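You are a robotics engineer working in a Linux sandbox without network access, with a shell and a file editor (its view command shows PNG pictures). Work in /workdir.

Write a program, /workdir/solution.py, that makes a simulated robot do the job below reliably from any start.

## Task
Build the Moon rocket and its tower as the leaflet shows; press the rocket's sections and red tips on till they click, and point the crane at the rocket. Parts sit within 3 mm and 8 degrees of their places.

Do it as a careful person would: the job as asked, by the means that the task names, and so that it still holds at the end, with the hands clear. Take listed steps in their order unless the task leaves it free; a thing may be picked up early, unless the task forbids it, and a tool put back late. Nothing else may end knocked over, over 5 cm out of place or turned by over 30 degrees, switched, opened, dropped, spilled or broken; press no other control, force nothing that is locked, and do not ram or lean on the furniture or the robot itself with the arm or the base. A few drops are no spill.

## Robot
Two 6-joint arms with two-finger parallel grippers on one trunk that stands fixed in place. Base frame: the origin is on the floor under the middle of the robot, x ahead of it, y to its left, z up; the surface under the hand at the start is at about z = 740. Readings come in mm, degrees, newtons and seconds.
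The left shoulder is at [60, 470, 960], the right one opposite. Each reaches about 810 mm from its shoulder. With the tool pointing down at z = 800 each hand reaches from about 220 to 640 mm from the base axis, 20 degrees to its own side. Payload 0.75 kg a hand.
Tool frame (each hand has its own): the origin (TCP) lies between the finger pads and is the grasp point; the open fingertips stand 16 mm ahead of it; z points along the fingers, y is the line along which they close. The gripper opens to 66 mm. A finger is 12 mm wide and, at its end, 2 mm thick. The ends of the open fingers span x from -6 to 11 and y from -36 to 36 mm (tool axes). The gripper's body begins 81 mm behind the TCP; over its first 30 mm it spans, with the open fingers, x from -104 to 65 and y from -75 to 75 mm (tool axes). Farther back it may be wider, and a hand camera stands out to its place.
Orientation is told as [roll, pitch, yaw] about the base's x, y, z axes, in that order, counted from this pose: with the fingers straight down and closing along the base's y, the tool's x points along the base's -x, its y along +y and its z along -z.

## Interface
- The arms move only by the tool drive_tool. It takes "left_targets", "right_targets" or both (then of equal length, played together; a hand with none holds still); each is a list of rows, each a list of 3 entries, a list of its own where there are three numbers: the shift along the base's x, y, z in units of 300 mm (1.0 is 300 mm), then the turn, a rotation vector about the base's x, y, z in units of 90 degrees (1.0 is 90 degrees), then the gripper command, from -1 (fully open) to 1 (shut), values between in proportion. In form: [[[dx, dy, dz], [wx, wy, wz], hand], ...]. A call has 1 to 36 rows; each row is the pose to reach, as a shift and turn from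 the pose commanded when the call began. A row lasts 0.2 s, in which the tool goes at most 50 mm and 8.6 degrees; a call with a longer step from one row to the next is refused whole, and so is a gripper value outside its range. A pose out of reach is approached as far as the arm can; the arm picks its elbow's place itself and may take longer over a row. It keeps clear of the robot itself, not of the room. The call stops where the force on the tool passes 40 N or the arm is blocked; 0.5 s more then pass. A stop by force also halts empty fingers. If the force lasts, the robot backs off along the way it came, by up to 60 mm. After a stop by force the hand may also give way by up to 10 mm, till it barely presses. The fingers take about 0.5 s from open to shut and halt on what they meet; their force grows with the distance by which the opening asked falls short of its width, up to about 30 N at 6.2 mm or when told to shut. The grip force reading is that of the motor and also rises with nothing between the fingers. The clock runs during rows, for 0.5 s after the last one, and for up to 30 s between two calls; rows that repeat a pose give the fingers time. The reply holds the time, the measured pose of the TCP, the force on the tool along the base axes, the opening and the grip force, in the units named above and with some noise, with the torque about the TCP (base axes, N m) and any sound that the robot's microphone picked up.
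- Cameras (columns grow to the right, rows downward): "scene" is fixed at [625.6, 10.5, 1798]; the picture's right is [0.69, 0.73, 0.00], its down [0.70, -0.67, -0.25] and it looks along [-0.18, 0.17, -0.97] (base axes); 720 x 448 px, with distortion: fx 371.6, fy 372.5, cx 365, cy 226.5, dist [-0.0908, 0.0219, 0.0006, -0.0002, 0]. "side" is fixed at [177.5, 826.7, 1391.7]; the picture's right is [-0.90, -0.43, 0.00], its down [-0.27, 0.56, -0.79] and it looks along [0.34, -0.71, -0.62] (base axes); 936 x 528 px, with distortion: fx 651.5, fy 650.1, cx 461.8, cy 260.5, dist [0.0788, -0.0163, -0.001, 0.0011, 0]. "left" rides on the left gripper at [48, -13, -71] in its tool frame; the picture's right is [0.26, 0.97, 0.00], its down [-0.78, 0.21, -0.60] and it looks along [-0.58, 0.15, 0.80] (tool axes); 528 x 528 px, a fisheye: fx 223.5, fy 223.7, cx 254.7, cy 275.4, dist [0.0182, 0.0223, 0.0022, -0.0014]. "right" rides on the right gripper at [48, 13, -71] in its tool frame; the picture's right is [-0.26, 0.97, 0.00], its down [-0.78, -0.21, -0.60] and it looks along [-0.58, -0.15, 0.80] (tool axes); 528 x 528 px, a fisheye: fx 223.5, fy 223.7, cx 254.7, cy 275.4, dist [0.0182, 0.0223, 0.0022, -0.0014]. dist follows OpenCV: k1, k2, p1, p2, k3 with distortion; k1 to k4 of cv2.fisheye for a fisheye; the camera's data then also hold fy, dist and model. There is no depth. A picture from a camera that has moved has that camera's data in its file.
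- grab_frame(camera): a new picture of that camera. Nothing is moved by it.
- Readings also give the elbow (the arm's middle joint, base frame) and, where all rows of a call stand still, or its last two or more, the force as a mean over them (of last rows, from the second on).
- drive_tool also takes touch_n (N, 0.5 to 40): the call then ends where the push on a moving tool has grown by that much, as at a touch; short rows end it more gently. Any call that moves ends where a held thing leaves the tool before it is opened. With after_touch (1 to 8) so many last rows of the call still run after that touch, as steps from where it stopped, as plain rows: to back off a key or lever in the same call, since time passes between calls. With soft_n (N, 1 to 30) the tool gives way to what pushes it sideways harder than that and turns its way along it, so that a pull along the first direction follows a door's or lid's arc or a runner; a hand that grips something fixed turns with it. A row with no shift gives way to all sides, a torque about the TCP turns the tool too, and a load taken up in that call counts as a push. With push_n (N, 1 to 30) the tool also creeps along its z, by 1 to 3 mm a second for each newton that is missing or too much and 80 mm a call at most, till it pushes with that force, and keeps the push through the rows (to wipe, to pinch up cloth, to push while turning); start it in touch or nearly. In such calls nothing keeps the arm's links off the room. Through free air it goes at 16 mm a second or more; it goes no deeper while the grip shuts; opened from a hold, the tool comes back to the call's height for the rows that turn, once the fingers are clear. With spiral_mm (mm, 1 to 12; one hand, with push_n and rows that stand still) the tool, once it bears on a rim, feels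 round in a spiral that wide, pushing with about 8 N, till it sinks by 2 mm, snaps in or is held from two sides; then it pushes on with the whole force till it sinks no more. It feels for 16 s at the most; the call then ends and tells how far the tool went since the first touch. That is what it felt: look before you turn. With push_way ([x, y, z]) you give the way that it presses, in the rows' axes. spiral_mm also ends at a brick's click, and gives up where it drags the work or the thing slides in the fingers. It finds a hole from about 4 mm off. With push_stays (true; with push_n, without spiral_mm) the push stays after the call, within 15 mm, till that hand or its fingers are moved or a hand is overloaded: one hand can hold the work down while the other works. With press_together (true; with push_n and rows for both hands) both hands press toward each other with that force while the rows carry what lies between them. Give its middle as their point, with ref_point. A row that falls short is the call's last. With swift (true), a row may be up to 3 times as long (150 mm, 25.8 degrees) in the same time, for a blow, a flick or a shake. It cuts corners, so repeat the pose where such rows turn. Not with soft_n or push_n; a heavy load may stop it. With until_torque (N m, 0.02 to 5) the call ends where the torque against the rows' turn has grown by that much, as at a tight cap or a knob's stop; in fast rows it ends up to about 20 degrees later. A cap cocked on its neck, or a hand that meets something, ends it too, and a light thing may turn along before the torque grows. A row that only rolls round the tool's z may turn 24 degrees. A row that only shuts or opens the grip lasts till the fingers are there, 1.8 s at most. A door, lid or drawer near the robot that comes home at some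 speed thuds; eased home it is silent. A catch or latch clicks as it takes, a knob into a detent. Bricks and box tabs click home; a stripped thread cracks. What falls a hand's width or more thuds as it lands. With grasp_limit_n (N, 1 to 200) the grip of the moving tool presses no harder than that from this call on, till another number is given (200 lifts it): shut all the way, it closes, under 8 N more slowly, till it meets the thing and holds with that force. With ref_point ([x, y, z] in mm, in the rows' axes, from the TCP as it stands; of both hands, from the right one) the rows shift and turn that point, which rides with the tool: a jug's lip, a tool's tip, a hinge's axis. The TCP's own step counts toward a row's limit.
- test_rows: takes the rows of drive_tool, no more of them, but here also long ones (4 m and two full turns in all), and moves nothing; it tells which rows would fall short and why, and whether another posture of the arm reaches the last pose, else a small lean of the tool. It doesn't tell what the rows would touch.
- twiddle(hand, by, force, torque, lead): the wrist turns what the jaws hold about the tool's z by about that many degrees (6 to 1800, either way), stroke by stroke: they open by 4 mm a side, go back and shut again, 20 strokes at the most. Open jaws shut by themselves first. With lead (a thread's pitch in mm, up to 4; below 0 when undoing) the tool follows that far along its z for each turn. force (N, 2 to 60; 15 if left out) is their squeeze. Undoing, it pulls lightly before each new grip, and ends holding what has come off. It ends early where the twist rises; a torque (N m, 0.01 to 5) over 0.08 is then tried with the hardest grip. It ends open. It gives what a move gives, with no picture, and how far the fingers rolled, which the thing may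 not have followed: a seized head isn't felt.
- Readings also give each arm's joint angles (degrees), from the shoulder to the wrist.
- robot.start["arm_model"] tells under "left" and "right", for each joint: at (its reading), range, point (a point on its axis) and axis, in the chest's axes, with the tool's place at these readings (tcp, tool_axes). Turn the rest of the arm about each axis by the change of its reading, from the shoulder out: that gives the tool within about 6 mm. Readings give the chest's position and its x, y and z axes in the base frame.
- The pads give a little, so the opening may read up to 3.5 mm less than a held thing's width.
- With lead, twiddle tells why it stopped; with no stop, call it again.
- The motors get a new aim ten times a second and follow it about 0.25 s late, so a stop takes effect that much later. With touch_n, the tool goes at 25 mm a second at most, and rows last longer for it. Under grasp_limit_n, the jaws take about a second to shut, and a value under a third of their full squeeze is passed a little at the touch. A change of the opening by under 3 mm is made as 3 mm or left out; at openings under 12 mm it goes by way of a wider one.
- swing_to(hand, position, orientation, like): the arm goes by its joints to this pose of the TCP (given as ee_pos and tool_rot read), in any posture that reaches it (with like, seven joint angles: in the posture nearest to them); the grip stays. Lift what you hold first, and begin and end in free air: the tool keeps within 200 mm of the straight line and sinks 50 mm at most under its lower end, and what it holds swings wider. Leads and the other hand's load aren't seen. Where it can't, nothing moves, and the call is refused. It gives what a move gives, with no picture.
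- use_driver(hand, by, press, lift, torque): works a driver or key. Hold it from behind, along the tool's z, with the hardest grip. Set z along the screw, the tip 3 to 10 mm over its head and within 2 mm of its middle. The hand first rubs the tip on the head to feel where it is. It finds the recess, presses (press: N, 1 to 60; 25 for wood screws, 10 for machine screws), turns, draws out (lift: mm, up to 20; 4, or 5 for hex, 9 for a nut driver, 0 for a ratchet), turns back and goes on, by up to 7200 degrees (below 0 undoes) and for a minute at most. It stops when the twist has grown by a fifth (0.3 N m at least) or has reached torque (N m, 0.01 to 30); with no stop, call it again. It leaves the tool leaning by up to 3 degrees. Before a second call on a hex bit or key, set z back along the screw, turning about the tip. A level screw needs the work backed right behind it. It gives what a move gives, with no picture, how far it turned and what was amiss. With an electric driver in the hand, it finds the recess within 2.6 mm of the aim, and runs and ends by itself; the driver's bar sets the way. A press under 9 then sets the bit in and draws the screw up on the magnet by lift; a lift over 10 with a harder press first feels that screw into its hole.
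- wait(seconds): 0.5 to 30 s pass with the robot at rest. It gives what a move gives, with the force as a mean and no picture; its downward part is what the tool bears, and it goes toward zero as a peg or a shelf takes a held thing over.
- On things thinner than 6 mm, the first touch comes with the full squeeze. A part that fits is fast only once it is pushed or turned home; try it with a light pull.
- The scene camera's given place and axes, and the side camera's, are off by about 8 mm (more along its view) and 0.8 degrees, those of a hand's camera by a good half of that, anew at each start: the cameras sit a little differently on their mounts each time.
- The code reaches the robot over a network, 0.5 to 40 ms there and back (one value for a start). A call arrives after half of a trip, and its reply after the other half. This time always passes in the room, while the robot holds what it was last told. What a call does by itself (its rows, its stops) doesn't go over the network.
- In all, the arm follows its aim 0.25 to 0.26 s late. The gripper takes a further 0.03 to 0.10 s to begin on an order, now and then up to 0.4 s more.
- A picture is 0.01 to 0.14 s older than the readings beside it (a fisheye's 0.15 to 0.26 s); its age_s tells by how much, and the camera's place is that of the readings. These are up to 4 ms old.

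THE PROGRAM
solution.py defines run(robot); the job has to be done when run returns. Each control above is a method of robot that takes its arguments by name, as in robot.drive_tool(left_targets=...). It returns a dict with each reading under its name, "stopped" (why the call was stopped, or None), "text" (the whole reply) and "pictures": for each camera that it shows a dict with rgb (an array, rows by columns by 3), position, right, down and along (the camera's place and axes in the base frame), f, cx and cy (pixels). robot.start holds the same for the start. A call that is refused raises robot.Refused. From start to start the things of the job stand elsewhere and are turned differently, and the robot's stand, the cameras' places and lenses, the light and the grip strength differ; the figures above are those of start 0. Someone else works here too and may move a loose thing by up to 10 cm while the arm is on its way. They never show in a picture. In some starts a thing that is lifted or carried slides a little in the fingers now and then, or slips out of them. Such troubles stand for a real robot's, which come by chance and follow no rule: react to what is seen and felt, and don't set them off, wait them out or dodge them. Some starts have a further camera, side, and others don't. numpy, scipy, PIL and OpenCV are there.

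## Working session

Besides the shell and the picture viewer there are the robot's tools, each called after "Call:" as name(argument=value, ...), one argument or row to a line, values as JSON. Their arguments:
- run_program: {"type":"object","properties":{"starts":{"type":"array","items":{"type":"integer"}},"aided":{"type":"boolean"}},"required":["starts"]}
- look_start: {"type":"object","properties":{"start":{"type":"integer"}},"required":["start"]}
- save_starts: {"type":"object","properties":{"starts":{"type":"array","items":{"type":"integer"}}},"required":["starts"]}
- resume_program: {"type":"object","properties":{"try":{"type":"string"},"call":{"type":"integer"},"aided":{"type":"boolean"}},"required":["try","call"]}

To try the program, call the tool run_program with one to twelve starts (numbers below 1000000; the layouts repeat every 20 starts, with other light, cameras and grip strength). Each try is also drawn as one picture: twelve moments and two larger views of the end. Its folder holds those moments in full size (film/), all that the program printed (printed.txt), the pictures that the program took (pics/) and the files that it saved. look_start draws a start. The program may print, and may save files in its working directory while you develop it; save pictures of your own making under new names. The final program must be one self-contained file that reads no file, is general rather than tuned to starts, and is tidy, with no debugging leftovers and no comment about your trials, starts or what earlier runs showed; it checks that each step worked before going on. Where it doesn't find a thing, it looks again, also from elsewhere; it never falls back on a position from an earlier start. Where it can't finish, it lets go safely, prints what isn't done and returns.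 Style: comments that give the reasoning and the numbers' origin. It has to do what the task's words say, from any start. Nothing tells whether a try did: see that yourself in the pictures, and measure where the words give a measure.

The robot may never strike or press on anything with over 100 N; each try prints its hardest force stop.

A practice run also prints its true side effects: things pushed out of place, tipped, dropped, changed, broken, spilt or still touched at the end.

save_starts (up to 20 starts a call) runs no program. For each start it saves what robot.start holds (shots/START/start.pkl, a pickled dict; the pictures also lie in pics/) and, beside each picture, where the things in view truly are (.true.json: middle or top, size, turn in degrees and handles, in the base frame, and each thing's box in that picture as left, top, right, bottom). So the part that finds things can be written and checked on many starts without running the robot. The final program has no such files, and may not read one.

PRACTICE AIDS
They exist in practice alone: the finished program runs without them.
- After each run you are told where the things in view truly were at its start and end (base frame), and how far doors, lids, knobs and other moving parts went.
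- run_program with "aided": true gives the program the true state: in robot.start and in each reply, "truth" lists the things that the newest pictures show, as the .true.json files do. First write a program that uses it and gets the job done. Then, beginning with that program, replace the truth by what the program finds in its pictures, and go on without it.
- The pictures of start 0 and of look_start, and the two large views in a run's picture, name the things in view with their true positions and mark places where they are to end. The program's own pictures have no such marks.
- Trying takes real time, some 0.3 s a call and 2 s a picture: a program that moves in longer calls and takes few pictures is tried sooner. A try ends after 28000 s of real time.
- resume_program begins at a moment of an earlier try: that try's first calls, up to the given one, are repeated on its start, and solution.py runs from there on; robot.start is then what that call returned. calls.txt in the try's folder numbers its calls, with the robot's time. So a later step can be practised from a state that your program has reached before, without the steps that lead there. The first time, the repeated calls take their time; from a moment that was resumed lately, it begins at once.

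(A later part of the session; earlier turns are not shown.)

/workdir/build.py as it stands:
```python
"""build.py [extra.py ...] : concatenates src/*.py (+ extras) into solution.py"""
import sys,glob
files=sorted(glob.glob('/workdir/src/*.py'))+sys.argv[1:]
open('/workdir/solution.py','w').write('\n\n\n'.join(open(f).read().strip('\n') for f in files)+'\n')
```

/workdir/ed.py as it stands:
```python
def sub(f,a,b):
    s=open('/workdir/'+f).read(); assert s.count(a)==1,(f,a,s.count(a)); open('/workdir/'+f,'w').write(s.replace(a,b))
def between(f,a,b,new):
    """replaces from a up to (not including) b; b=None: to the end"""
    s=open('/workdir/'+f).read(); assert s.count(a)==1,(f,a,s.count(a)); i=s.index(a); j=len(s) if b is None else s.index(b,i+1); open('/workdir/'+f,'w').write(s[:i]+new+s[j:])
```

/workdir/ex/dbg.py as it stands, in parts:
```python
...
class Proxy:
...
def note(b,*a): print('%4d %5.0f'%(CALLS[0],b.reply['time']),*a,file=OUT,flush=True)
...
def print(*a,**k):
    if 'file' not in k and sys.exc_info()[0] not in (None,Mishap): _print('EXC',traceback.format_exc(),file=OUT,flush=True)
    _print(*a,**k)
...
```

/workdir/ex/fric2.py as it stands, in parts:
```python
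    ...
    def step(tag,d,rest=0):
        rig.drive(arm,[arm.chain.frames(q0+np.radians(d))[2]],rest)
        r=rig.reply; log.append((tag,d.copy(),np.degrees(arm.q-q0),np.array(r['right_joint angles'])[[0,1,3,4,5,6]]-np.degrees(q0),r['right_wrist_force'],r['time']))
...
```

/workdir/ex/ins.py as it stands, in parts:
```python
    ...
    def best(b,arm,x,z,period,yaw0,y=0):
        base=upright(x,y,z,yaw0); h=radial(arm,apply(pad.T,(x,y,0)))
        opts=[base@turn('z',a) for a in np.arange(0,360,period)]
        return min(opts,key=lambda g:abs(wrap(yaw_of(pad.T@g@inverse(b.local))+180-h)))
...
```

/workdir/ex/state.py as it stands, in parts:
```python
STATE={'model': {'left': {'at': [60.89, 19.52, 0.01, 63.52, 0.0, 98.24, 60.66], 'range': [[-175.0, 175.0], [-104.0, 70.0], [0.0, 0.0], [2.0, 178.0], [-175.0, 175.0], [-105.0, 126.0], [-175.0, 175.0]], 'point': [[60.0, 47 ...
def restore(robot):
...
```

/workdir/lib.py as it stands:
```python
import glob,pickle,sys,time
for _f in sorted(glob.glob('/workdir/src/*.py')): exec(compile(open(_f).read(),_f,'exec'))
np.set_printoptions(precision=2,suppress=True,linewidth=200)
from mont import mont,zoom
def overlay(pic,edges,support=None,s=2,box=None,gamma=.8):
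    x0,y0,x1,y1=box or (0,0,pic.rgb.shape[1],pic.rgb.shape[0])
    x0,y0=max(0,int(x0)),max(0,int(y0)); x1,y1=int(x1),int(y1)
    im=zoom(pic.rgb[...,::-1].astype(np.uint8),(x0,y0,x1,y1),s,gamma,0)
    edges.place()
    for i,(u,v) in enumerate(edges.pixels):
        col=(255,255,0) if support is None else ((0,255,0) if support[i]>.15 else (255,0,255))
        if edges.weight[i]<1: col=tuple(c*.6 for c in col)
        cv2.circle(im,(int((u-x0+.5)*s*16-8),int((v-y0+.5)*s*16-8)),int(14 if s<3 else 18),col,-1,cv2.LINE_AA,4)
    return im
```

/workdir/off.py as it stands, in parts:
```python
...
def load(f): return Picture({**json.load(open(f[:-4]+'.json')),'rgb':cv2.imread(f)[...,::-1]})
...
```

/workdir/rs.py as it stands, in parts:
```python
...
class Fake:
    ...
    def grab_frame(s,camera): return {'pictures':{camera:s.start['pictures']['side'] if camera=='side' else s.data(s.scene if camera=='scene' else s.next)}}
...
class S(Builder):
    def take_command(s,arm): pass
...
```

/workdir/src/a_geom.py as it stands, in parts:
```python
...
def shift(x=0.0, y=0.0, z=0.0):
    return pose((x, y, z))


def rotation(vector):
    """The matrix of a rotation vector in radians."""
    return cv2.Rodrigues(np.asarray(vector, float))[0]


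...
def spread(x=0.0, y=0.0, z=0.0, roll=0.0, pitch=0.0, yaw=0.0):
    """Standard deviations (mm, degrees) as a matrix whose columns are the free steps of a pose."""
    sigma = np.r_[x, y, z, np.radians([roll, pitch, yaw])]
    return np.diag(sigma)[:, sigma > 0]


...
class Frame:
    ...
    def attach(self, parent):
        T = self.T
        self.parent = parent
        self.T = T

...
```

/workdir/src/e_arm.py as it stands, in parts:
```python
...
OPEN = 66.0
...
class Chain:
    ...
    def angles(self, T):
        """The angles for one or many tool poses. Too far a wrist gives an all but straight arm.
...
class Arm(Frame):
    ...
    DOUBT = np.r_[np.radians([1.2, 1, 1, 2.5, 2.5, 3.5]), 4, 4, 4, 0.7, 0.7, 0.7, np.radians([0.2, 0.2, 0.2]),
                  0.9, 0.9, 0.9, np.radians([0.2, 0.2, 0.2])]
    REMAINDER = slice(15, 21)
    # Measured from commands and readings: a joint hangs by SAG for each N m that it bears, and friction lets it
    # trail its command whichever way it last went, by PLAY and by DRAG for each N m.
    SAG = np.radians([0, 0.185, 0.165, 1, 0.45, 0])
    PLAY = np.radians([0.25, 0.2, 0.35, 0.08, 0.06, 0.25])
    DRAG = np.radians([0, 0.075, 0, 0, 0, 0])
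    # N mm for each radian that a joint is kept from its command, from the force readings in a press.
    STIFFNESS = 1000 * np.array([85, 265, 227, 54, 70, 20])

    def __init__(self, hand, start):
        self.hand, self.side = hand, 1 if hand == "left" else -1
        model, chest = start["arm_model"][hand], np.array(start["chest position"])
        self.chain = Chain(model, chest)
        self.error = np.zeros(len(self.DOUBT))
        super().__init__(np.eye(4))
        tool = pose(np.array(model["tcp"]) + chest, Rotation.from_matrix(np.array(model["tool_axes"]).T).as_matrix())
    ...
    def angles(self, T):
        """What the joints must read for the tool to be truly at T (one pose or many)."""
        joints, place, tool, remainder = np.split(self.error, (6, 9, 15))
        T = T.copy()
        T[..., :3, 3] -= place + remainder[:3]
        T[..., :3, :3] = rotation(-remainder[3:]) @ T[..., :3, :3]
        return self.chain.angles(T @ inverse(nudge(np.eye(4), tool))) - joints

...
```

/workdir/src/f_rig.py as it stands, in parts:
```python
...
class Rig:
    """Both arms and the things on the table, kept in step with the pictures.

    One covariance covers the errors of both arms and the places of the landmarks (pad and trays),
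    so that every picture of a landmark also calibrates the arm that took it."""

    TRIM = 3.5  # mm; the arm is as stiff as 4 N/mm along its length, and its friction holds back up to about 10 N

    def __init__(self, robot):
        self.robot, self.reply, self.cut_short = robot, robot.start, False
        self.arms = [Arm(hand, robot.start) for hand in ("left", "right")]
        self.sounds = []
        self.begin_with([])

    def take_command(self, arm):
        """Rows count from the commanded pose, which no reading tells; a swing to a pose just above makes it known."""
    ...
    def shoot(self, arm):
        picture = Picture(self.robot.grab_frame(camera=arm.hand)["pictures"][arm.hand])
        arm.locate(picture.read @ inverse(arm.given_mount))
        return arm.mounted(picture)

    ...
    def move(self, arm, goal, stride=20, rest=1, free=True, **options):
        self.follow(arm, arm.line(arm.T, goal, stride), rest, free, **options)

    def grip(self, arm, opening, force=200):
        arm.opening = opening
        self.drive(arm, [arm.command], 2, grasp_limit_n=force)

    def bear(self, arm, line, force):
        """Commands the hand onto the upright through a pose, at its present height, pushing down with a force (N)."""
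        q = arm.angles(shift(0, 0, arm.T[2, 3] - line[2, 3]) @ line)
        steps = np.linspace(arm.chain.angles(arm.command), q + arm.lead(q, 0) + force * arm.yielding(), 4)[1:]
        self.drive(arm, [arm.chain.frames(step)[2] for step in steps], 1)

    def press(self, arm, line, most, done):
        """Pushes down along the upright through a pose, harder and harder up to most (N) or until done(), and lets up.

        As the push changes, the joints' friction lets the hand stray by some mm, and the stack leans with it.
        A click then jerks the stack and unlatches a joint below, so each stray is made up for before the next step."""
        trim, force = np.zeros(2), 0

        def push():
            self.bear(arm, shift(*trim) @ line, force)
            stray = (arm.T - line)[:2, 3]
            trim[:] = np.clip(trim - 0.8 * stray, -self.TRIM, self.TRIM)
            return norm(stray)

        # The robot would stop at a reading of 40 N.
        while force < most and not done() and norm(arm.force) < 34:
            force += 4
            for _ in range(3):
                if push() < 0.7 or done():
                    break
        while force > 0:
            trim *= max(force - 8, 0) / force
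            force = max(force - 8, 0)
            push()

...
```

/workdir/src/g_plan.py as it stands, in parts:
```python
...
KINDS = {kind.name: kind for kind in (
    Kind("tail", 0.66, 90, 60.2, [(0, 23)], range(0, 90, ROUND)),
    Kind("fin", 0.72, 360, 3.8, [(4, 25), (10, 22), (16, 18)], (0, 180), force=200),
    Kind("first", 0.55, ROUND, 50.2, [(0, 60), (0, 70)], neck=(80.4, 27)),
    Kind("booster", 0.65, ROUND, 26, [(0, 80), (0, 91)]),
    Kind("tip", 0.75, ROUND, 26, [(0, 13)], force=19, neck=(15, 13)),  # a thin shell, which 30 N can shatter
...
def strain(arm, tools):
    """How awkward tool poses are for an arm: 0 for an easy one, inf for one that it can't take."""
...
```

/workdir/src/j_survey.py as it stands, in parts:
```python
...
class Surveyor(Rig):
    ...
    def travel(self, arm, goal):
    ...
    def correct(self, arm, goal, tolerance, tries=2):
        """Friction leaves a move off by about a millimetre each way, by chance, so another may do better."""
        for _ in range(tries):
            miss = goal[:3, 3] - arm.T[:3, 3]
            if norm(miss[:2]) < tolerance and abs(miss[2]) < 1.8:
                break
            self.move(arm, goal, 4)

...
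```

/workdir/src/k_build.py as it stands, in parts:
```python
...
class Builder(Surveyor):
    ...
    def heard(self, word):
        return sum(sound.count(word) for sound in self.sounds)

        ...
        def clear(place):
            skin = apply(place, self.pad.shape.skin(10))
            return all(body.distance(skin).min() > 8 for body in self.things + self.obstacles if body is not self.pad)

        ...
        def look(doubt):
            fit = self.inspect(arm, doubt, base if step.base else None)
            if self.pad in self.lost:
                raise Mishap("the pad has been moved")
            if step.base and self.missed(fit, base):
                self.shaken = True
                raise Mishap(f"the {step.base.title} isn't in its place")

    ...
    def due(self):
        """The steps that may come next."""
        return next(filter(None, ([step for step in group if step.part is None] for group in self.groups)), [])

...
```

```bash
cd /workdir; sed -n '/^  19 /,/^  59 /p' runs/043_start103/log.txt | cut -c1-120; echo; sed -n '/^ 116 /,/^ 135 /p' runs/043_start103/log.txt | cut -c1-120;  echo; sed -n '/^ 155 /,$p' runs/043_start103/log.txt | grep -v "stops so far: 1, the hardest at 42 N'\]" | cut -c1-220; grep -B3 -A6 "heard: snap" runs/042_start103/log.txt | head -12 | cut -c1-120
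```

```text
  19  1988   move [0.  1.3 1.7]  F [3.  4.  2.5]
  20  1989     bear 4 trim [0. 0.] off [ 0.4 -0.1 -0.2  0.  -0.1 -0. ] F [1.1 1.8 5.1] w 16.1
  21  1991     bear 8 trim [-0.3  0.1] off [ 0.4 -0.2 -0.5  0.  -0.2 -0.1] F [2.2 1.4 7.9] w 16.1
  22  1992     bear 12 trim [-0.6  0.2] off [-0.  -1.1 -0.5 -0.1 -0.2 -0.1] F [ 2.5  1.5 11.8] w 16.1
  23  1993     bear 12 trim [-0.6  1.1] off [-0.  -1.1 -0.5 -0.1 -0.2 -0.1] F [ 0.7 -0.8 10.5] w 16.1
  24  1995     bear 12 trim [-0.6  2. ] off [-0.3 -1.4 -0.5 -0.3 -0.1 -0.1] F [-2.7 -2.2  9.6] w 16.1
  25  1996     bear 16 trim [-0.4  3.1] off [-0.2 -0.2 -0.7 -0.4  0.2  0.1] F [-2.1 -2.6 13.4] w 16.1
  26  1997     bear 20 trim [-0.2  3.3] off [ 0.2  0.1 -0.9 -0.4  0.2  0.1] F [-1.2 -1.4 16.9] w 16.1
  27  1998     bear 24 trim [-0.4  3.2] off [ 0.  -0.1 -1.8 -0.4  0.3  0. ] F [ 1.   0.3 22.6] w 16.1
  28  2000     bear 28 trim [-0.4  3.3] off [-0.1 -0.4 -1.9 -0.5  0.3  0. ] F [-1.2 -3.1 25.2] w 16.1
  29  2001     bear 32 trim [-0.3  3.5] off [ 0.  -0.2 -1.9 -0.5  0.2  0.1] F [ 3.5  3.  31.3] w 16.1
  30  2002     bear 36 trim [-0.3  3.5] off [ 0.1 -0.1 -2.1 -0.4  0.2  0.1] F [ 4.6  5.  35.9] w 16.1
  31  2004     bear 28 trim [-0.3  2.7] off [-0.2 -0.3 -2.  -0.4  0.2 -0. ] F [ 1.   1.3 28.1] w 16.1
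  32  2005     bear 20 trim [-0.1  2.1] off [-0.1 -0.1 -1.8 -0.3  0.2  0.1] F [ 2.6  3.5 18.7] w 16.1
  33  2006     bear 12 trim [-0.   1.3] off [-0.3 -0.1 -1.5 -0.3  0.2  0.1] F [ 3.   2.2 12.1] w 16.1
  34  2008     bear 4 trim [0.1 0.5] off [-0.2  0.5 -1.4 -0.1  0.1 -0.1] F [2.8 3.1 5.8] w 16.1
  35  2009     bear 0 trim [0. 0.] off [ 0.5  0.9 -0.9  0.  -0.1 -0.1] F [3.3 4.5 1.6] w 16.1
  36  2010   grip 51.0 -> 51.1 0.0 [-0.5 -0.8 -0.1]
  37  2012   move [-0.3 -0.2  0.9]  F [ 2.6  2.  -1.6]
  38  2012   look g 0.94/183 b 0.97/109 p 0.97/184 arm [-0.3  0.  -1.1] | third 0.65/172 [ 0.2  0.1 -0.1 -0.   0.   0. ]
  39  2014   grip 17 -> 16.1 0.0 [-0.6  1.1  2.1]
  40  2015   move [0.6 0.7 2.7]  F [2.2 2.3 2.5]
  41  2016   move [-0.2  0.  -0.7]  F [3.3 3.7 2.4]
  42  2017   move [-0.1 -0.5 -0.2]  F [4.1 3.7 2.4]
  43  2019     bear 4 trim [0. 0.] off [ 0.3  0.1 -0.1  0.  -0.2  0.1] F [3.1 4.  4.7] w 16.1
  44  2020     bear 8 trim [-0.2 -0.1] off [-0.1 -0.  -0.4  0.2 -0.1 -0. ] F [3.9 3.9 8.2] w 16.1
  45  2021     bear 12 trim [-0.2 -0.1] off [-0.4 -0.9 -0.4  0.  -0.1 -0. ] F [ 1.2  0.9 10.7] w 16.1
  46  2023     bear 12 trim [0.2 0.6] off [-0.4 -1.  -0.3  0.  -0.1 -0. ] F [-1.2 -0.8  8.6] w 16.1
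  47  2024     bear 12 trim [0.5 1.4] off [-0.4 -1.  -0.3 -0.1 -0.1 -0. ] F [-2.  -1.8  7.9] w 16.1
  48  2025     bear 16 trim [0.8 2.2] off [-0.1 -0.4 -0.5 -0.2  0.1  0. ] F [-0.2 -1.2 13.1] w 16.1
  49  2027     bear 20 trim [0.9 2.6] off [-0.2 -0.3 -0.7 -0.3  0.2  0.1] F [-0.6 -1.4 17.6] w 16.1
  50  2028     bear 24 trim [1.  2.8] off [-0.1 -0.3 -0.7 -0.4  0.2  0.1] F [-1.7 -2.2 20.8] w 16.1
  51  2029     bear 28 trim [1.1 3. ] off [-0.2 -0.4 -0.8 -0.4  0.3  0.1] F [-1.8 -2.2 23.2] w 16.1
  52  2030     bear 32 trim [1.3 3.4] off [-0.2 -0.5 -0.9 -0.4  0.3  0.1] F [-0.7 -3.  27.6] w 16.1
  53  2032     bear 36 trim [1.4 3.5] off [-0.2 -0.4 -1.  -0.5  0.2  0.1] F [ 1.6  1.2 34.6] w 16.1
  54  2033     bear 28 trim [1.2 2.7] off [-0.2 -0.3 -0.8 -0.4  0.2  0.1] F [ 2.5  3.2 27.6] w 16.1
  55  2034     bear 20 trim [1.  2.1] off [ 0.  -0.2 -0.7 -0.4  0.1  0. ] F [ 2.8  2.5 19.4] w 16.1
  56  2036     bear 12 trim [0.6 1.4] off [-0.3 -0.2 -0.5 -0.3  0.2  0.1] F [ 0.7 -0.2 10.6] w 16.1
  57  2037     bear 4 trim [0.3 0.5] off [ 0.   0.1 -0.2 -0.1 -0.   0. ] F [0.7 0.8 5.2] w 16.1
  58  2038     bear 0 trim [0. 0.] off [ 0.2  0.3  0.1 -0.1 -0.1 -0. ] F [2.9 4.5 1.6] w 16.1
  59  2040   grip 51.0 -> 51.1 0.1 [-0.   0.5  0.3]

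 116  2113   move [0.6 0.4 1.3]  F [4.1 4.9 5. ]
 117  2114     bear 4 trim [0. 0.] off [ 0.1 -0.2 -0.   0.1 -0.2 -0.1] F [4.2 4.5 7.2] w 16.1
 118  2116     bear 8 trim [-0.1  0.2] off [-0.3 -0.5 -0.2  0.  -0.1 -0. ] F [-0.1 -1.1  6.7] w 16.1
 119  2117     bear 12 trim [0.2 0.6] off [-0.5 -0.5 -0.3  0.  -0.1 -0. ] F [-0.7  0.2  9.7] w 16.1
 120  2118     bear 12 trim [0.6 1. ] off [-0.5 -0.5 -0.3  0.   0.  -0. ] F [1.2 0.3 9.9] w 16.1
 121  2120     bear 12 trim [1.  1.4] off [-0.5 -0.5 -0.3  0.   0.  -0. ] F [1.4 0.9 9.3] w 16.1
 122  2121     bear 16 trim [1.4 1.8] off [-0.3 -0.7 -0.3 -0.5  0.3  0. ] F [-2.3 -2.8 13.1] w 16.1
 123  2122     bear 16 trim [1.6 2.3] off [-0.1 -0.4 -0.4 -0.5  0.3  0. ] F [-2.5 -3.9 12.9] w 16.1
 124  2124     bear 20 trim [1.7 2.6] off [ 0.  -0.1 -0.4 -0.4  0.3  0.1] F [-1.1 -0.9 17.6] w 16.1
 125  2125     bear 24 trim [1.7 2.7] off [ 0.  -0.3 -0.6 -0.4  0.4  0.1] F [-1.7 -2.1 20.8] w 16.1
 126  2126     bear 28 trim [1.7 3. ] off [ 0.1 -0.4 -0.7 -0.4  0.4  0.1] F [-1.2 -2.6 28. ] w 16.1
 127  2128     bear 32 trim [1.6 3.3] off [ 0.2 -0.4 -0.7 -0.4  0.4  0.1] F [ 1.9  1.6 32.4] w 16.1
 128  2129     bear 36 trim [1.4 3.5] off [ 0.1 -0.5 -0.8 -0.4  0.4  0.1] F [ 1.7  1.5 36.4] w 16.1
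 129  2130     bear 28 trim [1.  2.7] off [ 0.  -0.7 -0.7 -0.5  0.4  0.1] F [-0.8 -1.4 25.8] w 16.1
 130  2132     bear 20 trim [0.7 2.3] off [ 0.  -0.5 -0.5 -0.4  0.3  0.1] F [-2.  -1.3 18.6] w 16.1
 131  2133     bear 12 trim [0.4 1.6] off [-0.2 -0.3 -0.3 -0.3  0.2  0.1] F [-0.5 -1.7 10.9] w 16.1
 132  2134     bear 4 trim [0.2 0.6] off [ 0.4  1.1  0.1  0.1  0.1 -0.1] F [2.7 3.6 6.3] w 16.1
 133  2136     bear 0 trim [0. 0.] off [ 0.4  0.9  0.3  0.1  0.1 -0.1] F [3.4 3.3 1.5] w 16.1
 134  2137   grip 51.0 -> 51.1 0.0 [0.7 0.3 1. ]
 135  2137 TRUTH pressed [('tail s', [405.0, -27.0, 783.0], 0), ('first ', [403.0, -27.0, 843.0], 4), ('black ', [400.0,

 155  2165   move [-0.2  0.4  1.8]  F [-3.5 -2.5  3.3]
 156  2166     bear 4 trim [0. 0.] off [-0.3 -0.3  0.  -0.1  0.1  0. ] F [-0.8 -2.1  4.3] w 16.1
 157  2168     bear 8 trim [0.2 0.2] off [ 0.4  0.2 -0.3  0.  -0.1 -0. ] F [ 0.8 -0.6  9.2] w 16.1
 158  2169     bear 12 trim [-0.1  0.1] off [ 0.3 -0.2 -0.5 -0.1 -0.1 -0. ] F [ 3.3  3.1 12. ] w 16.1
 159  2170     bear 16 trim [-0.3  0.2] off [-0.7 -1.6 -1.  -0.3  0.2  0.1] F [-2.9 -2.8 15.2] w 16.1
 160  2172     bear 16 trim [0.2 1.5] off [ 0.  -0.5 -0.6 -0.4  0.2  0.1] F [-2.5 -3.1 15.4] w 16.1
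 161  2173     bear 20 trim [0.2 1.9] off [-0.3 -0.1 -1.4 -0.5  0.2 -0. ] F [ 1.3  0.8 19.4] w 16.1
 162  2174     bear 24 trim [0.5 2. ] off [-0.2  0.2 -1.7 -0.4  0.1  0. ] F [-2.7 -2.1 22.6] w 16.1
 163  2176     bear 28 trim [0.6 1.8] off [-0.1  0.1 -1.8 -0.4  0.2  0.1] F [-2.4 -2.2 25.4] w 16.1
 164  2177     bear 32 trim [0.7 1.8] off [ 0.1  0.3 -1.8 -0.3  0.1  0. ] F [ 2.8  2.2 33.4] w 16.1
 165  2178     bear 36 trim [0.6 1.5] off [ 0.1  0.3 -1.9 -0.3  0.1 -0.1] F [ 4.9  3.7 38.8] w 16.1
 166  2180     bear 28 trim [0.4 1. ] off [ 0.2  0.3 -1.8 -0.3  0.1 -0.1] F [ 1.6  0.7 29.4] w 16.1
 167  2181     bear 20 trim [0.2 0.5] off [ 0.   0.2 -1.6 -0.2 -0.  -0. ] F [ 1.3  2.1 21.2] w 16.1
 168  2182     bear 12 trim [0.1 0.2] off [-0.2  0.  -1.4 -0.2 -0.  -0. ] F [ 0.5  1.1 13.5] w 16.1
 169  2183     bear 4 trim [0.1 0.1] off [-0.   0.4 -1.1  0.  -0.1 -0. ] F [2.2 0.5 5.5] w 16.1
 170  2185     bear 0 trim [0. 0.] off [ 0.3  1.  -0.8  0.1 -0.2 -0.1] F [2.6 2.4 3.4] w 16.1
 171  2186   grip 51.0 -> 51.1 0.0 [-0.3 -0.3 -0.1]
 172  2187   move [-0.3 -0.2 -0.7]  F [-4.5 -5.9 -1.9]
 173  2187   look g 0.96/183 b 0.95/114 p 0.97/182 arm [-0.1 -0.5 -0.2] | third 0.70/178 [ 0.1 -0.2 -0.2 -0.  -0.   0. ]  
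 174  2188   move [ 1.1 -0.2 -0.5]  F [-4.9 -5.2 -2.3]
 175  2190   grip 17 -> 16.7 0.3 [-0.5  1.6  0.7]
 176  2191   move [0.4 0.6 1.3]  F [5.8 5.2 0.4]
 177  2193   move [-0.2  0.4  1.3]  F [-0.2  1.2  2.3]
 178  2194     bear 4 trim [0. 0.] off [-0.  -0.2 -0.6 -0.  -0.  -0.1] F [-0.8 -0.8  3.7] w 16.7
 179  2195     bear 8 trim [0.  0.2] off [ 0.1 -0.2 -0.8 -0.1 -0.  -0.1] F [0.4 0.1 8.4] w 16.7
 180  2197     bear 12 trim [-0.1  0.3] off [-0.1 -0.4 -0.9 -0.1 -0.  -0.1] F [-0.9 -2.7 12.4] w 16.7
 181  2198     bear 16 trim [0.  0.6] off [-0.2 -0.6 -1.  -0.2  0.1 -0.1] F [-1.6 -1.1 15.3] w 16.7
 182  2199     bear 20 trim [0.2 1.1] off [ 0.  -0.5 -1.1 -0.2  0.1  0. ] F [-0.4 -0.5 18.4] w 16.7
 183  2201     bear 24 trim [0.2 1.5] off [ 0.  -0.4 -1.4 -0.2  0.1  0. ] F [-1.5 -1.6 20.6] w 16.7
 184  2202     bear 28 trim [0.2 1.8] off [-0.1 -0.6 -1.4 -0.3  0.1  0. ] F [-2.5 -3.  24.5] w 16.7
 185  2203     bear 32 trim [0.3 2.3] off [-0.3 -0.8 -1.5 -0.4  0.2  0.1] F [-2.9 -4.3 27. ] w 16.7
 186  2205     bear 32 trim [0.5 2.9] off [-0.3 -0.8 -1.5 -0.4  0.2  0.1] F [-3.7 -4.  27.2] w 16.7
 187  2206     bear 32 trim [0.7 3.5] off [ 0.1 -0.4 -1.4 -0.5  0.3  0.1] F [-4.  -6.7 26.8] w 16.7
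 188  2207     bear 36 trim [0.6 3.5] off [ 0.3 -0.3 -1.6 -0.5  0.3  0.1] F [-3.  -3.3 33.2] w 16.7
 189  2208     bear 28 trim [0.3 2.7] off [ 0.2 -0.3 -1.4 -0.5  0.2  0.1] F [-2.5 -2.8 27. ] w 16.7
 190  2210     bear 20 trim [0.1 2.1] off [ 0.4  0.1 -1.3 -0.4  0.1  0.1] F [-0.6 -2.4 19.6] w 16.7
 191  2211     bear 12 trim [-0.1  1.2] off [ 0.1 -0.1 -1.1 -0.4  0.1  0. ] F [-0.2 -0.4 11. ] w 16.7
 192  2212     bear 4 trim [-0.1  0.4] off [ 0.2  0.3 -0.6 -0.2 -0.   0. ] F [ 1.3 -0.2  7.1] w 16.7
 193  2214     bear 0 trim [0. 0.] off [ 0.7  1.2 -0.2  0.1 -0.1 -0. ] F [2.2 2.9 3.4] w 16.7
 194  2215   grip 51.0 -> 50.8 0.1 [ 0.6  0.6 -0. ]
 195  2216   move [-0.1  0.2  1.4]  F [-2.  -1.1 -2.9]
 196  2216   look g 0.96/184 b 0.96/112 p 0.89/191 arm [-0.2  0.1  0.7] | third 0.21/183 [ 0.  -0.7 -0.2 -0.  -0.   0. ]  
 196  2216     missed third 0.21/183
 197  2216 TRUTH pressed [('tail s', [405.0, -28.0, 783.0], 0), ('first ', [406.0, -27.0, 842.0], 1), ('black ', [407.0, -27.0, 890.0], 1), ('second', [408.0, -27.0, 926.0], 1), ('third ', [408.0, -26.0, 973.0], 1)]
 358   855     bear 16 trim [ 2.3 -2.9] off [ 0.3 -0.  -0.5  0.6  0.3 -0.1] F [-3.9  4.3 13.1] w 26.7
 359   857     bear 20 trim [ 2.  -2.9] off [ 0.7 -0.4 -0.8  0.7  0.2 -0.1] F [-0.6  0.9 17.3] w 26.7
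 360   858     bear 20 trim [ 1.4 -2.6] off [ 0.6 -0.6 -1.   0.5  0.3 -0.1] F [ 2.1 -2.3 18.9] w 26.7
 361         !! ['heard: snap']
 361   859     bear 20 trim [ 0.9 -2.1] off [-0.1 -0.4 -1.7  0.7  0.4 -0.1] F [-0.1 -0.6 18.6] w 26.7
 362   860     bear 12 trim [ 0.6 -1. ] off [-0.1 -0.5 -1.6  0.5  0.2 -0.2] F [ 0.1  0.1 12.7] w 26.7
 363   862     bear 4 trim [ 0.2 -0.2] off [-0.  -0.7 -1.2  0.1 -0.  -0.2] F [ 1.9 -2.2  5.3] w 26.7
 364   863     bear 0 trim [0. 0.] off [-0.3 -0.7 -1.   0.2  0.1 -0.2] F [-0.1  1.  -0.1] w 26.7
 365   864   grip 66.0 -> 65.7 0.1 [-0.3 -0.2  0.3]
 366   866   move [-0.7  0.7 -2.1]  F [ 0.2  0.  -2.7]
--
 595  1445     bear 16 trim [ 0.1 -0.5] off [ 0.8 -0.1 -0.9  0.3 -0.2  0.2] F [-2.5  1.4 15.7] w 21.1
```

```bash
cd /workdir; export OMP_NUM_THREADS=1; cat > ex/x2.py <<'E'
def tell(b,tag):
    r=b.robot.grab_frame(camera='scene')
    T=r.get('truth',[]); T=T['things'] if isinstance(T,dict) else T
    note(b,'TRUTH',tag,[(t['name'][:5],*t['centre'],t['tilt']) for t in T if any(k in t['name'] for k in('tail sec','first','third'))])
def run(robot):
    b=restore(Proxy(robot)); arm=b.arms[1]; part=[p for p in b.loose if p.was_held][0]; step=b.due()[0]; note(b,step.title)
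    tool=np.array(STATE['last']['right']['tool']); tool=shift(z=-1.2)@tool
    part.attach(step.base.part); part.T=shift(z=-1.6)@part.T; kind=KINDS[part.name]
    b.take_command(arm); tell(b,'start')
    b.move(arm,shift(z=8)@tool,5,rest=2)
    b.look(b.shoot(arm),{part:spread(.5,.5,.5)})
    b.move(arm,tool,3,rest=2); b.correct(arm,tool,1,3)
    b.grip(arm,0,200); T=arm.T; tell(b,'gripped')
    for lift in (0,7,14):
        if lift:
            b.move(arm,shift(z=lift)@T,1.5,rest=2); b.correct(arm,shift(z=lift)@T,1,2); tell(b,'lifted %d'%lift)
            b.move(arm,shift(z=-1)@T,1.5,rest=2,free=False); tell(b,'lowered')
        z=arm.T[2,3]; b.sounds.clear()
        b.press(arm,T,28,lambda: b.heard('snap') or arm.T[2,3]<z-5); tell(b,'pressed')
        if b.heard('snap'): break
        T=shift(z=arm.T[2,3]-T[2,3])@T
    b.grip(arm,kind.opening); tell(b,'open')
E
python build.py ex/dbg.py ex/state.py ex/x2.py
```

```text
(no output)
```

Call:
resume_program(
  try="042_start103",
  call=867,
  aided=true,
)

```text
start 103: the program ran to its end; ended at 2054 s after 72 calls; force stops 0; side effects: none; picture: runs/044_start103/film.png
truly, at the start (base frame, mm): launch pad middle [405.0, -68.0, 758.0], turned 90.0 degrees; tail section middle [389.0, 308.0, 765.0], turned -91.0 degrees; red tail fin middle [281.0, 300.0, 761.0], turned -91.0 degrees; red tail fin middle [279.0, 205.0, 761.0], turned -91.0 degrees; red tail fin middle [323.0, 299.0, 761.0], turned -91.0 degrees; red tail fin middle [321.0, 204.0, 761.0], turned -91.0 degrees; strap-on booster middle [483.0, 231.0, 797.0], turned -91.0 degrees; tower section middle [485.0, -330.0, 800.0], turned -90.0 degrees; strap-on booster middle [481.0, 171.0, 797.0], turned -91.0 degrees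; tower section middle [485.0, -390.0, 800.0], turned -90.0 degrees; yellow crane middle [395.0, -389.0, 759.0], turned -80.0 degrees; first stage middle [481.0, 306.0, 788.0], turned -91.0 degrees; black interstage ring middle [298.0, -253.0, 756.0], turned -90.0 degrees; second stage middle [482.0, -253.0, 776.0], turned -90.0 degrees; third stage middle [390.0, -245.0, 767.0], turned -90.0 degrees; silver capsule middle [298.0, -327.0, 761.0], turned -90.0 degrees
truly, at the end (base frame, mm): launch pad middle [405.0, -68.0, 758.0], turned 90.0 degrees; tail section middle [406.0, -28.0, 783.0], turned 135.0 degrees; red tail fin middle [435.0, 1.0, 779.0], turned 45.0 degrees; red tail fin middle [377.0, -57.0, 779.0], turned -135.0 degrees; red tail fin middle [376.0, 1.0, 779.0], turned 135.0 degrees; red tail fin middle [434.0, -56.0, 779.0], turned -45.0 degrees; strap-on booster middle [405.0, 17.0, 815.0], turned -135.0 degrees; tower section middle [485.0, -330.0, 800.0], turned -90.0 degrees; strap-on booster middle [405.0, -72.0, 815.0], turned -135.0 degrees; tower section middle [485.0, -390.0, 800.0], turned -90.0 degrees; yellow crane middle [395.0, -389.0, 759.0], turned -80.0 degrees; first stage middle [406.0, -28.0, 840.0], turned -77.0 degrees; black interstage ring middle [406.0, -28.0, 889.0], turned -162.0 degrees; second stage middle [406.0, -28.0, 925.0], turned 98.0 degrees; third stage middle [406.0, -28.0, 972.0], turned 150.0 degrees; silver capsule middle [298.0, -327.0, 761.0], turned -90.0 degrees
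```

```bash
cd /workdir; python build.py; cat runs/044_start103/log.txt | cut -c1-130
```

```text
   0  1969 third stage
   2  1970 TRUTH start [('tail ', 405.0, -27.0, 783.0, 0), ('first', 405.0, -27.0, 842.0, 0), ('third', 405.0, -28.0, 973.0, 0)]
   3  1972   move [0.5 0.2 0.9]  F [0.9 1.8 2.2]
   4  1972   look g 0.94/188 b 0.98/115 p 0.99/187 arm [-0.3 -0.  -0.1] | third 0.81/165 [ 1.   0.2  0.9 -0.  -0.   0. ]  
   5  1974   move [-0.3  0.3  0.6]  F [0.5 0.3 2.5]
   6  1975   grip 0 -> 33.5 30.0 [ 0.3  0.9 -0.6]
   7  1975 TRUTH gripped [('tail ', 405.0, -27.0, 783.0, 0), ('first', 406.0, -27.0, 842.0, 1), ('third', 407.0, -26.0, 973.0, 1)]
   8  1977     bear 4 trim [0. 0.] off [ 0.  -0.1  0.   0.   0.   0.2] F [1.9 0.7 4.3] w 33.5
   9  1978     bear 8 trim [-0.   0.1] off [-0.2 -0.2 -0.1 -0.1 -0.   0.2] F [-0.1  0.1  7. ] w 33.5
  10  1979     bear 12 trim [0.1 0.2] off [-0.3 -0.3 -0.2 -0.1 -0.   0.2] F [ 0.4  0.2 10.9] w 33.5
  11  1981     bear 16 trim [0.3 0.5] off [-0.8 -0.5 -0.4 -0.1  0.1  0.2] F [ 0.8  0.8 12.8] w 33.5
  12  1982     bear 16 trim [1.  0.9] off [-0.9 -0.5 -0.5 -0.1  0.2  0.2] F [-2.3 -2.  14.5] w 33.5
  13  1983     bear 16 trim [1.7 1.3] off [-0.9 -0.5 -0.5 -0.2  0.2  0.2] F [-2.3 -2.8 14.4] w 33.5
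  14  1985     bear 20 trim [2.4 1.7] off [-0.3 -0.6 -0.7 -0.4  0.3  0. ] F [-2.  -3.7 15.4] w 33.5
  15  1986     bear 24 trim [2.6 2.2] off [-1.  -0.8 -2.  -0.7  0.6  0.3] F [-3.5 -3.5 20.5] w 33.5
  16  1987     bear 24 trim [3.4 2.8] off [-0.9 -0.7 -2.1 -0.7  0.6  0.3] F [-4.8 -3.9 21.2] w 33.5
  17  1989     bear 24 trim [3.5 3.4] off [-0.7 -0.5 -2.1 -0.7  0.6  0.3] F [-4.5 -5.6 20. ] w 33.5
  18  1990     bear 28 trim [3.5 3.5] off [-0.6 -0.2 -4.  -0.7  0.6  0.3] F [-2.5 -1.8 23.6] w 33.5
  19  1991     bear 20 trim [2.5 2.5] off [-0.2  0.3 -4.1 -0.6  0.4  0.2] F [-1.1 -0.4 19.3] w 33.5
  20  1993     bear 12 trim [1.6 1.4] off [-0.3  0.9 -4.  -0.4  0.4  0.1] F [ 0.8 -0.1 12.6] w 33.5
  21  1994     bear 4 trim [0.6 0.2] off [-0.3  1.2 -3.9 -0.2  0.4 -0. ] F [0.8 1.  4.5] w 33.5
  22  1995     bear 0 trim [0. 0.] off [-0.3  1.4 -3.8 -0.1  0.3 -0.1] F [2.9 2.7 2.1] w 33.5
  23  1995 TRUTH pressed [('tail ', 405.0, -27.0, 784.0, 0), ('first', 406.0, -27.0, 841.0, 1), ('third', 407.0, -25.0, 972.0, 1)]
  24  1997   move [-0.9 -0.  -3.5]  F [ 0.   0.8 -4.2]
  25  1998   move [-0.4  0.  -2.2]  F [ 3.1  3.7 -1.8]
  26  1999   move [-0.4  0.  -1.9]  F [ 3.2  3.4 -2.1]
  27  1999 TRUTH lifted 7 [('tail ', 405.0, -28.0, 783.0, 0), ('first', 406.0, -28.0, 846.0, 1), ('third', 407.0, -26.0, 977.0, 1)
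  28  2001   move [-0.3 -0.1  2.3]  F [2.4 3.  1.5]
  29  2001 TRUTH lowered [('tail ', 406.0, -28.0, 784.0, 0), ('first', 407.0, -27.0, 842.0, 1), ('third', 407.0, -26.0, 973.0, 1)]
  30  2002     bear 4 trim [0. 0.] off [-0.6  0.4  1.   0.1  0.1  0. ] F [ 1.3 -0.7  3.6] w 33.5
  31  2004     bear 4 trim [ 0.5 -0.3] off [-0.7  0.4  1.1  0.1  0.  -0. ] F [-0.3  0.1  3. ] w 33.5
  32  2005     bear 4 trim [ 1.  -0.6] off [-0.7  0.4  1.   0.1  0.  -0. ] F [2.9 3.  4.2] w 33.5
  33  2006     bear 8 trim [ 1.6 -1. ] off [-0.8 -0.9  0.8 -0.2  0.2  0.1] F [1.9 1.5 7.4] w 33.5
  34  2008     bear 8 trim [ 2.2 -0.2] off [-0.7 -0.9  0.8 -0.2  0.1  0. ] F [-1.5 -0.6  5.4] w 33.5
  35  2009     bear 8 trim [2.8 0.5] off [-0.6 -0.9  0.8 -0.2  0.2  0.1] F [-3.6 -3.8  4.7] w 33.5
  36  2010     bear 12 trim [3.3 1.2] off [-0.3 -0.5  0.6 -0.2  0.2  0.1] F [-2.2 -1.7 10.4] w 33.5
  37  2011     bear 16 trim [3.5 1.6] off [ 0.1  0.6  0.4 -0.2  0.4  0.3] F [-2.9 -2.7 13.4] w 33.5
  38  2013     bear 20 trim [3.4 1.1] off [ 0.1  0.3  0.3 -0.4  0.4  0.2] F [-1.9 -0.7 17.3] w 33.5
  39  2014     bear 24 trim [3.3 0.9] off [-0.1 -0.2 -0.9 -0.5  0.4  0.4] F [ 1.7  2.5 22.3] w 33.5
  40  2015     bear 28 trim [3.3 1. ] off [-0.4 -0.7 -1.4 -0.6  0.5  0.4] F [-1.3  0.3 24.5] w 33.5
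  41  2017     bear 28 trim [3.5 1.6] off [-0.4 -0.7 -1.7 -0.7  0.5  0.4] F [ 0.2 -0.1 23.9] w 33.5
  42  2018     bear 28 trim [3.5 2.2] off [-0.5 -0.7 -2.  -0.7  0.5  0.4] F [-3.9 -2.1 23.7] w 33.5
  43  2019     bear 20 trim [2.5 1.9] off [-0.3 -0.2 -2.  -0.5  0.4  0.3] F [ 0.   0.2 19.7] w 33.5
  44  2021     bear 12 trim [1.6 1.3] off [-0.2  0.2 -1.9 -0.4  0.4  0.2] F [-0.8 -0.3 12.5] w 33.5
  45  2022     bear 4 trim [0.6 0.4] off [ 0.   0.4 -1.7 -0.3  0.4  0.2] F [-0.4  0.6  3.8] w 33.5
  46  2023     bear 0 trim [0. 0.] off [ 0.   1.1 -1.3 -0.   0.3  0. ] F [2.6 1.7 1.4] w 33.5
  47  2023 TRUTH pressed [('tail ', 406.0, -28.0, 784.0, 0), ('first', 407.0, -27.0, 841.0, 1), ('third', 407.0, -26.0, 972.0, 1)]
  48  2026   move [-0.9 -0.4 -2.6]  F [ 0.7  0.  -5.2]
  49  2027   move [1.  1.3 2.8]  F [ 4.   3.7 -1.6]
  50  2028   move [-0.8 -0.4  0.6]  F [-2.6 -3.  -0.6]
  51  2028 TRUTH lifted 14 [('tail ', 405.0, -28.0, 783.0, 0), ('first', 407.0, -28.0, 856.0, 1), ('third', 407.0, -27.0, 987.0, 1
  52  2031   move [-1.   0.4  2. ]  F [0.7 0.7 3.5]
  53  2031 TRUTH lowered [('tail ', 406.0, -28.0, 784.0, 0), ('first', 406.0, -27.0, 842.0, 1), ('third', 407.0, -26.0, 973.0, 0)]
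  54  2033     bear 4 trim [0. 0.] off [-1.   0.3  0.9  0.3  0.  -0.1] F [-0.7  0.4  2.3] w 33.5
  55  2034     bear 4 trim [ 0.8 -0.2] off [-1.   0.3  0.9  0.3  0.  -0.1] F [0.5 1.5 3.4] w 33.5
  56  2035     bear 4 trim [ 1.6 -0.5] off [-1.1  0.1  0.9  0.3  0.1 -0.1] F [-1.3 -0.1  1.9] w 33.5
  57  2037     bear 8 trim [ 2.5 -0.6] off [-0.9 -1.4  0.6 -0.4  0.3  0.3] F [-4.6 -4.3  3.7] w 33.5
  58  2038     bear 8 trim [3.2 0.6] off [-0.1 -0.6  0.6 -0.4  0.3  0.3] F [-4.3 -4.9  4.8] w 33.5
  59  2039     bear 12 trim [3.2 1. ] off [ 0.1 -0.2  0.5 -0.4  0.3  0.3] F [-0.2 -0.3 10.2] w 33.5
  60  2041     bear 16 trim [3.1 1.2] off [ 0.3 -0.3  0.2 -0.4  0.4  0.4] F [-1.2 -2.  13.2] w 33.5
  61  2042     bear 20 trim [2.9 1.4] off [ 0.6  0.2  0.  -0.3  0.3  0.2] F [ 1.   1.9 17.8] w 33.5
  62  2043     bear 24 trim [2.4 1.3] off [-0.6 -0.6 -1.5 -0.6  0.6  0.3] F [-1.  -1.2 21.4] w 33.5
  63  2044     bear 24 trim [2.8 1.8] off [-0.6 -0.6 -1.5 -0.6  0.6  0.3] F [-2.8 -1.5 21.2] w 33.5
  64  2046     bear 24 trim [3.3 2.2] off [-0.7 -0.6 -1.5 -0.6  0.7  0.3] F [-3.9 -4.  20.1] w 33.5
  65  2047     bear 28 trim [3.5 2.7] off [-0.2 -0.2 -1.6 -0.5  0.6  0.3] F [-1.8 -1.2 26.1] w 33.5
  66  2048     bear 20 trim [2.5 2.1] off [-0.1 -0.1 -1.8 -0.5  0.5  0.3] F [ 0.1  1.4 19.1] w 33.5
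  67  2050     bear 12 trim [1.5 1.3] off [-0.2  0.  -1.7 -0.4  0.5  0.3] F [ 1.   0.2 11.9] w 33.5
  68  2051     bear 4 trim [0.6 0.4] off [-0.2  0.4 -1.5 -0.2  0.3  0. ] F [3.2 2.6 6.3] w 33.5
  69  2052     bear 0 trim [0. 0.] off [-0.6  0.8 -1.3 -0.1  0.2 -0. ] F [1.7 2.5 2.1] w 33.5
  70  2052 TRUTH pressed [('tail ', 406.0, -27.0, 784.0, 0), ('first', 407.0, -27.0, 841.0, 1), ('third', 407.0, -26.0, 972.0, 0)]
  71  2054   grip 51.0 -> 51.5 0.2 [0.8 0.1 0.4]
  72  2054 TRUTH open [('tail ', 406.0, -28.0, 783.0, 0), ('first', 406.0, -28.0, 840.0, 0), ('third', 406.0, -28.0, 972.0, 0)]
```

```bash
cd /workdir; export OMP_NUM_THREADS=1; cat > pj2.py <<'E'
from off import *
np.set_printoptions(precision=2,suppress=True,linewidth=200)
P=pickle.load(open(sys.argv[1] if len(sys.argv)>1 else 'pj.pkl','rb')); K=1000*np.array([85, 265, 227, 54, 70, 20])
X=[]
for p in P:
    if p['snap'] is None: continue
    J=p['J']; rad=np.array([np.cos(p['q'][0]),np.sin(p['q'][0])]); tan=np.array([-rad[1],rad[0]])
    for k,r in enumerate(p['rows'][:p['snap']]):
        if r[0]<12 or p['rows'][k+1][0]==r[0]: continue
        off=np.r_[r[3:6],np.radians(r[6:9])]
        dq=np.linalg.solve(J,off); lat=np.linalg.solve(J,np.r_[r[1:3],0,0,0,0]); dz=np.linalg.solve(J,np.r_[0,0,r[5],0,0,0])
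        tau=-J[2]*r[0]/1000; e=(lat+dz-dq)*K/1000+tau
        X.append(np.r_[tau,e,r[1:3]@rad,r[1:3]@tan,r[3:5]@rad,r[3:5]@tan,r[0]])
X=np.array(X); tau,e=X[:,:6],X[:,6:12]; print(len(X))
def reg(y,A,name):
    c=np.linalg.lstsq(A,y,rcond=None)[0]; print(name,c,'res %.2f sd %.2f mean %.2f'%((y-A@c).std(),y.std(),y.mean()))
one=np.ones(len(X))
for j in (1,2): reg(e[:,j],np.c_[tau[:,j],tau[:,4],one],'e%d ~ tau,tau4,1'%j); reg(e[:,j],np.c_[tau[:,j],tau[:,4]],'e%d ~ tau,tau4'%j)
for j in (3,4): reg(e[:,j],np.c_[tau[:,j],X[:,16],one],'e%d ~ tau,F,1'%j); reg(e[:,j],np.c_[tau[:,j]],'e%d ~ tau'%j)
reg(X[:,12]-X[:,14],np.c_[tau[:,4],X[:,16],one],'radial trim-stray ~ tau4,F,1')
reg(X[:,13]-X[:,15],np.c_[tau[:,3],one],'tang trim-stray ~ tau3,1')
print('stray rad',X[:,14].mean(),X[:,14].std(),'tan',X[:,15].mean(),X[:,15].std())
# jump of the stray when the force steps up
D=[]
for p in P:
    if p['snap'] is None: continue
    rad=np.array([np.cos(p['q'][0]),np.sin(p['q'][0])]); tan=np.array([-rad[1],rad[0]]); R=p['rows']
    for k in range(1,p['snap']+1):
        if R[k][0]>R[k-1][0]: d=R[k][3:5]-R[k-1][3:5]; D.append((R[k][0],d@rad,d@tan,k==p['snap'],R[k][3:5]@rad,R[k][3:5]@tan))
D=np.array(D)
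for f in (8,12,16,20,24):
    m=(D[:,0]==f)&(D[:,3]==0); print(f,m.sum(),'jump rad',D[m,1].mean().round(2),D[m,1].std().round(2),'tan',D[m,2].std().round(2),'stray rad',D[m,4].mean().round(2),D[m,4].std().round(2))
m=D[:,3]==1; print('snap',m.sum(),'jump rad',D[m,1].mean().round(2),D[m,1].std().round(2),'tan',D[m,2].std().round(2),'stray rad',D[m,4].mean().round(2),D[m,4].std().round(2),'tan',D[m,5].std().round(2))
E
python pj2.py
```

```text
564
e1 ~ tau,tau4,1 [0.96 0.21 1.43] res 0.95 sd 2.29 mean 9.93
e1 ~ tau,tau4 [1.12 0.12] res 1.00 sd 2.29 mean 9.93
e2 ~ tau,tau4,1 [ 1.14 -0.29 -1.88] res 1.38 sd 1.98 mean 4.11
e2 ~ tau,tau4 [ 0.77 -0.03] res 1.44 sd 1.98 mean 4.11
e3 ~ tau,F,1 [ 0.92 -0.    0.03] res 0.18 sd 0.78 mean -0.07
e3 ~ tau [0.92] res 0.18 sd 0.78 mean -0.07
e4 ~ tau,F,1 [ 0.71 -0.01  0.07] res 0.32 sd 0.82 mean 0.56
e4 ~ tau [0.7] res 0.32 sd 0.82 mean 0.56
radial trim-stray ~ tau4,F,1 [ 0.75 -0.01  1.44] res 1.16 sd 1.41 mean 1.96
tang trim-stray ~ tau3,1 [-0.57  0.1 ] res 1.45 sd 1.53 mean 0.15
stray rad -0.15653470435467473 0.4492641268039748 tan -0.04494547932521601 0.39077149892887175
8 258 jump rad -0.28 0.64 tan 0.28 stray rad -0.49 0.5
12 242 jump rad -0.01 0.66 tan 0.26 stray rad -0.4 0.64
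16 214 jump rad 0.11 0.6 tan 0.26 stray rad -0.15 0.59
20 108 jump rad -0.11 0.53 tan 0.18 stray rad -0.18 0.55
24 12 jump rad -0.14 0.51 tan 0.26 stray rad -0.27 0.42
snap 252 jump rad -0.23 0.57 tan 0.33 stray rad -0.35 0.52 tan 0.45
```

```bash
cd /workdir; export OMP_NUM_THREADS=1; python - <<'E'
from ed import *
sub('src/e_arm.py','''    # N mm for each radian that a joint is kept from its command, from the force readings in a press.
    STIFFNESS = 1000 * np.array([85, 265, 227, 54, 70, 20])''','''    # N mm for each radian that a joint is kept from its command, from the readings of force and pose in a press.
    STIFFNESS = 1000 * np.array([85, 265, 227, 58, 100, 20])''')
sub('src/f_rig.py','''    TRIM = 3.5  # mm; the arm is as stiff as 4 N/mm along its length, and its friction holds back up to about 10 N
''','''    # mm along the arm and across it. Along, it is as stiff as 4 N/mm and its friction holds back up to about 10 N.
    # Across, it is ten times softer, and the waist's play alone takes up 2 mm or more.
    TRIM = np.array([3.5, 5.5])
''')
sub('src/f_rig.py','''        trim, force = np.zeros(2), 0

        def push():
            self.bear(arm, shift(*trim) @ line, force)
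            stray = (arm.T - line)[:2, 3]
''','''        trim, force, axes = np.zeros(2), 0, rotation((0, 0, arm.q[0]))[:2, :2]

        def push():
            self.bear(arm, shift(*axes @ trim) @ line, force)
            stray = (arm.T - line)[:2, 3] @ axes
''')
E
cat > ex/x2.py <<'E'
def tell(b,tag):
    r=b.robot.grab_frame(camera='scene')
    T=r.get('truth',[]); T=T['things'] if isinstance(T,dict) else T
    note(b,'TRUTH',tag,[(t['name'][:5],*t['centre'],t['tilt']) for t in T if any(k in t['name'] for k in('tail sec','first','third'))])
def run(robot):
    b=restore(Proxy(robot)); arm=b.arms[1]; part=[p for p in b.loose if p.was_held][0]; step=b.due()[0]; note(b,step.title)
    part.attach(step.base.part); part.T=shift(z=-1.6)@part.T
    b.take_command(arm); b.move(arm,shift(z=40)@arm.T,5)
    first=b.groups[2][0].part; kind=KINDS['first']; others=[x for x in b.things+b.obstacles if x is not first]; best=(np.inf,None)
    for hold in kind.holds:
        for spin in kind.spins:
            tool=first.T@spin@hold; back=tool@shift(z=-60); c=strain(arm,np.array([tool,back])).max()
            if c<best[0]:
                room=min(b.outlines[arm].room(arm.angles(T),OPEN,others,between=first) for T in (tool,tool@shift(z=-30),back))
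                if room>0.6: best=min(best,(c+8*(1-min(room,1))**2,tool),key=lambda x:x[0])
    note(b,'BEST',best[0],best[1]); tool=best[1]
    arm.opening=OPEN; b.travel(arm,tool@shift(z=-70))
    for d in (70,35,0):
        b.look(b.shoot(arm),{first:spread(.5,.5,.5)}); b.move(arm,tool@shift(z=-max(d-35,0)),5,rest=2)
    b.correct(arm,tool,1,3); b.grip(arm,0,200); T=arm.T; tell(b,'gripped')
    for lift in (0,5):
        if lift:
            b.move(arm,shift(z=lift)@T,1.5,rest=2); b.correct(arm,shift(z=lift)@T,1,2); tell(b,'lifted %d'%lift)
            b.move(arm,shift(z=-1)@T,1.5,rest=2,free=False); tell(b,'lowered')
        z=arm.T[2,3]; b.sounds.clear()
        b.press(arm,T,32,lambda: b.heard('snap') or arm.T[2,3]<z-4); tell(b,'pressed')
        if b.heard('snap'): break
        T=shift(z=arm.T[2,3]-T[2,3])@T
    b.grip(arm,kind.opening); tell(b,'open')
E
python build.py ex/dbg.py ex/state.py ex/x2.py; python -c "import solution"
```

```text
(no output)
```

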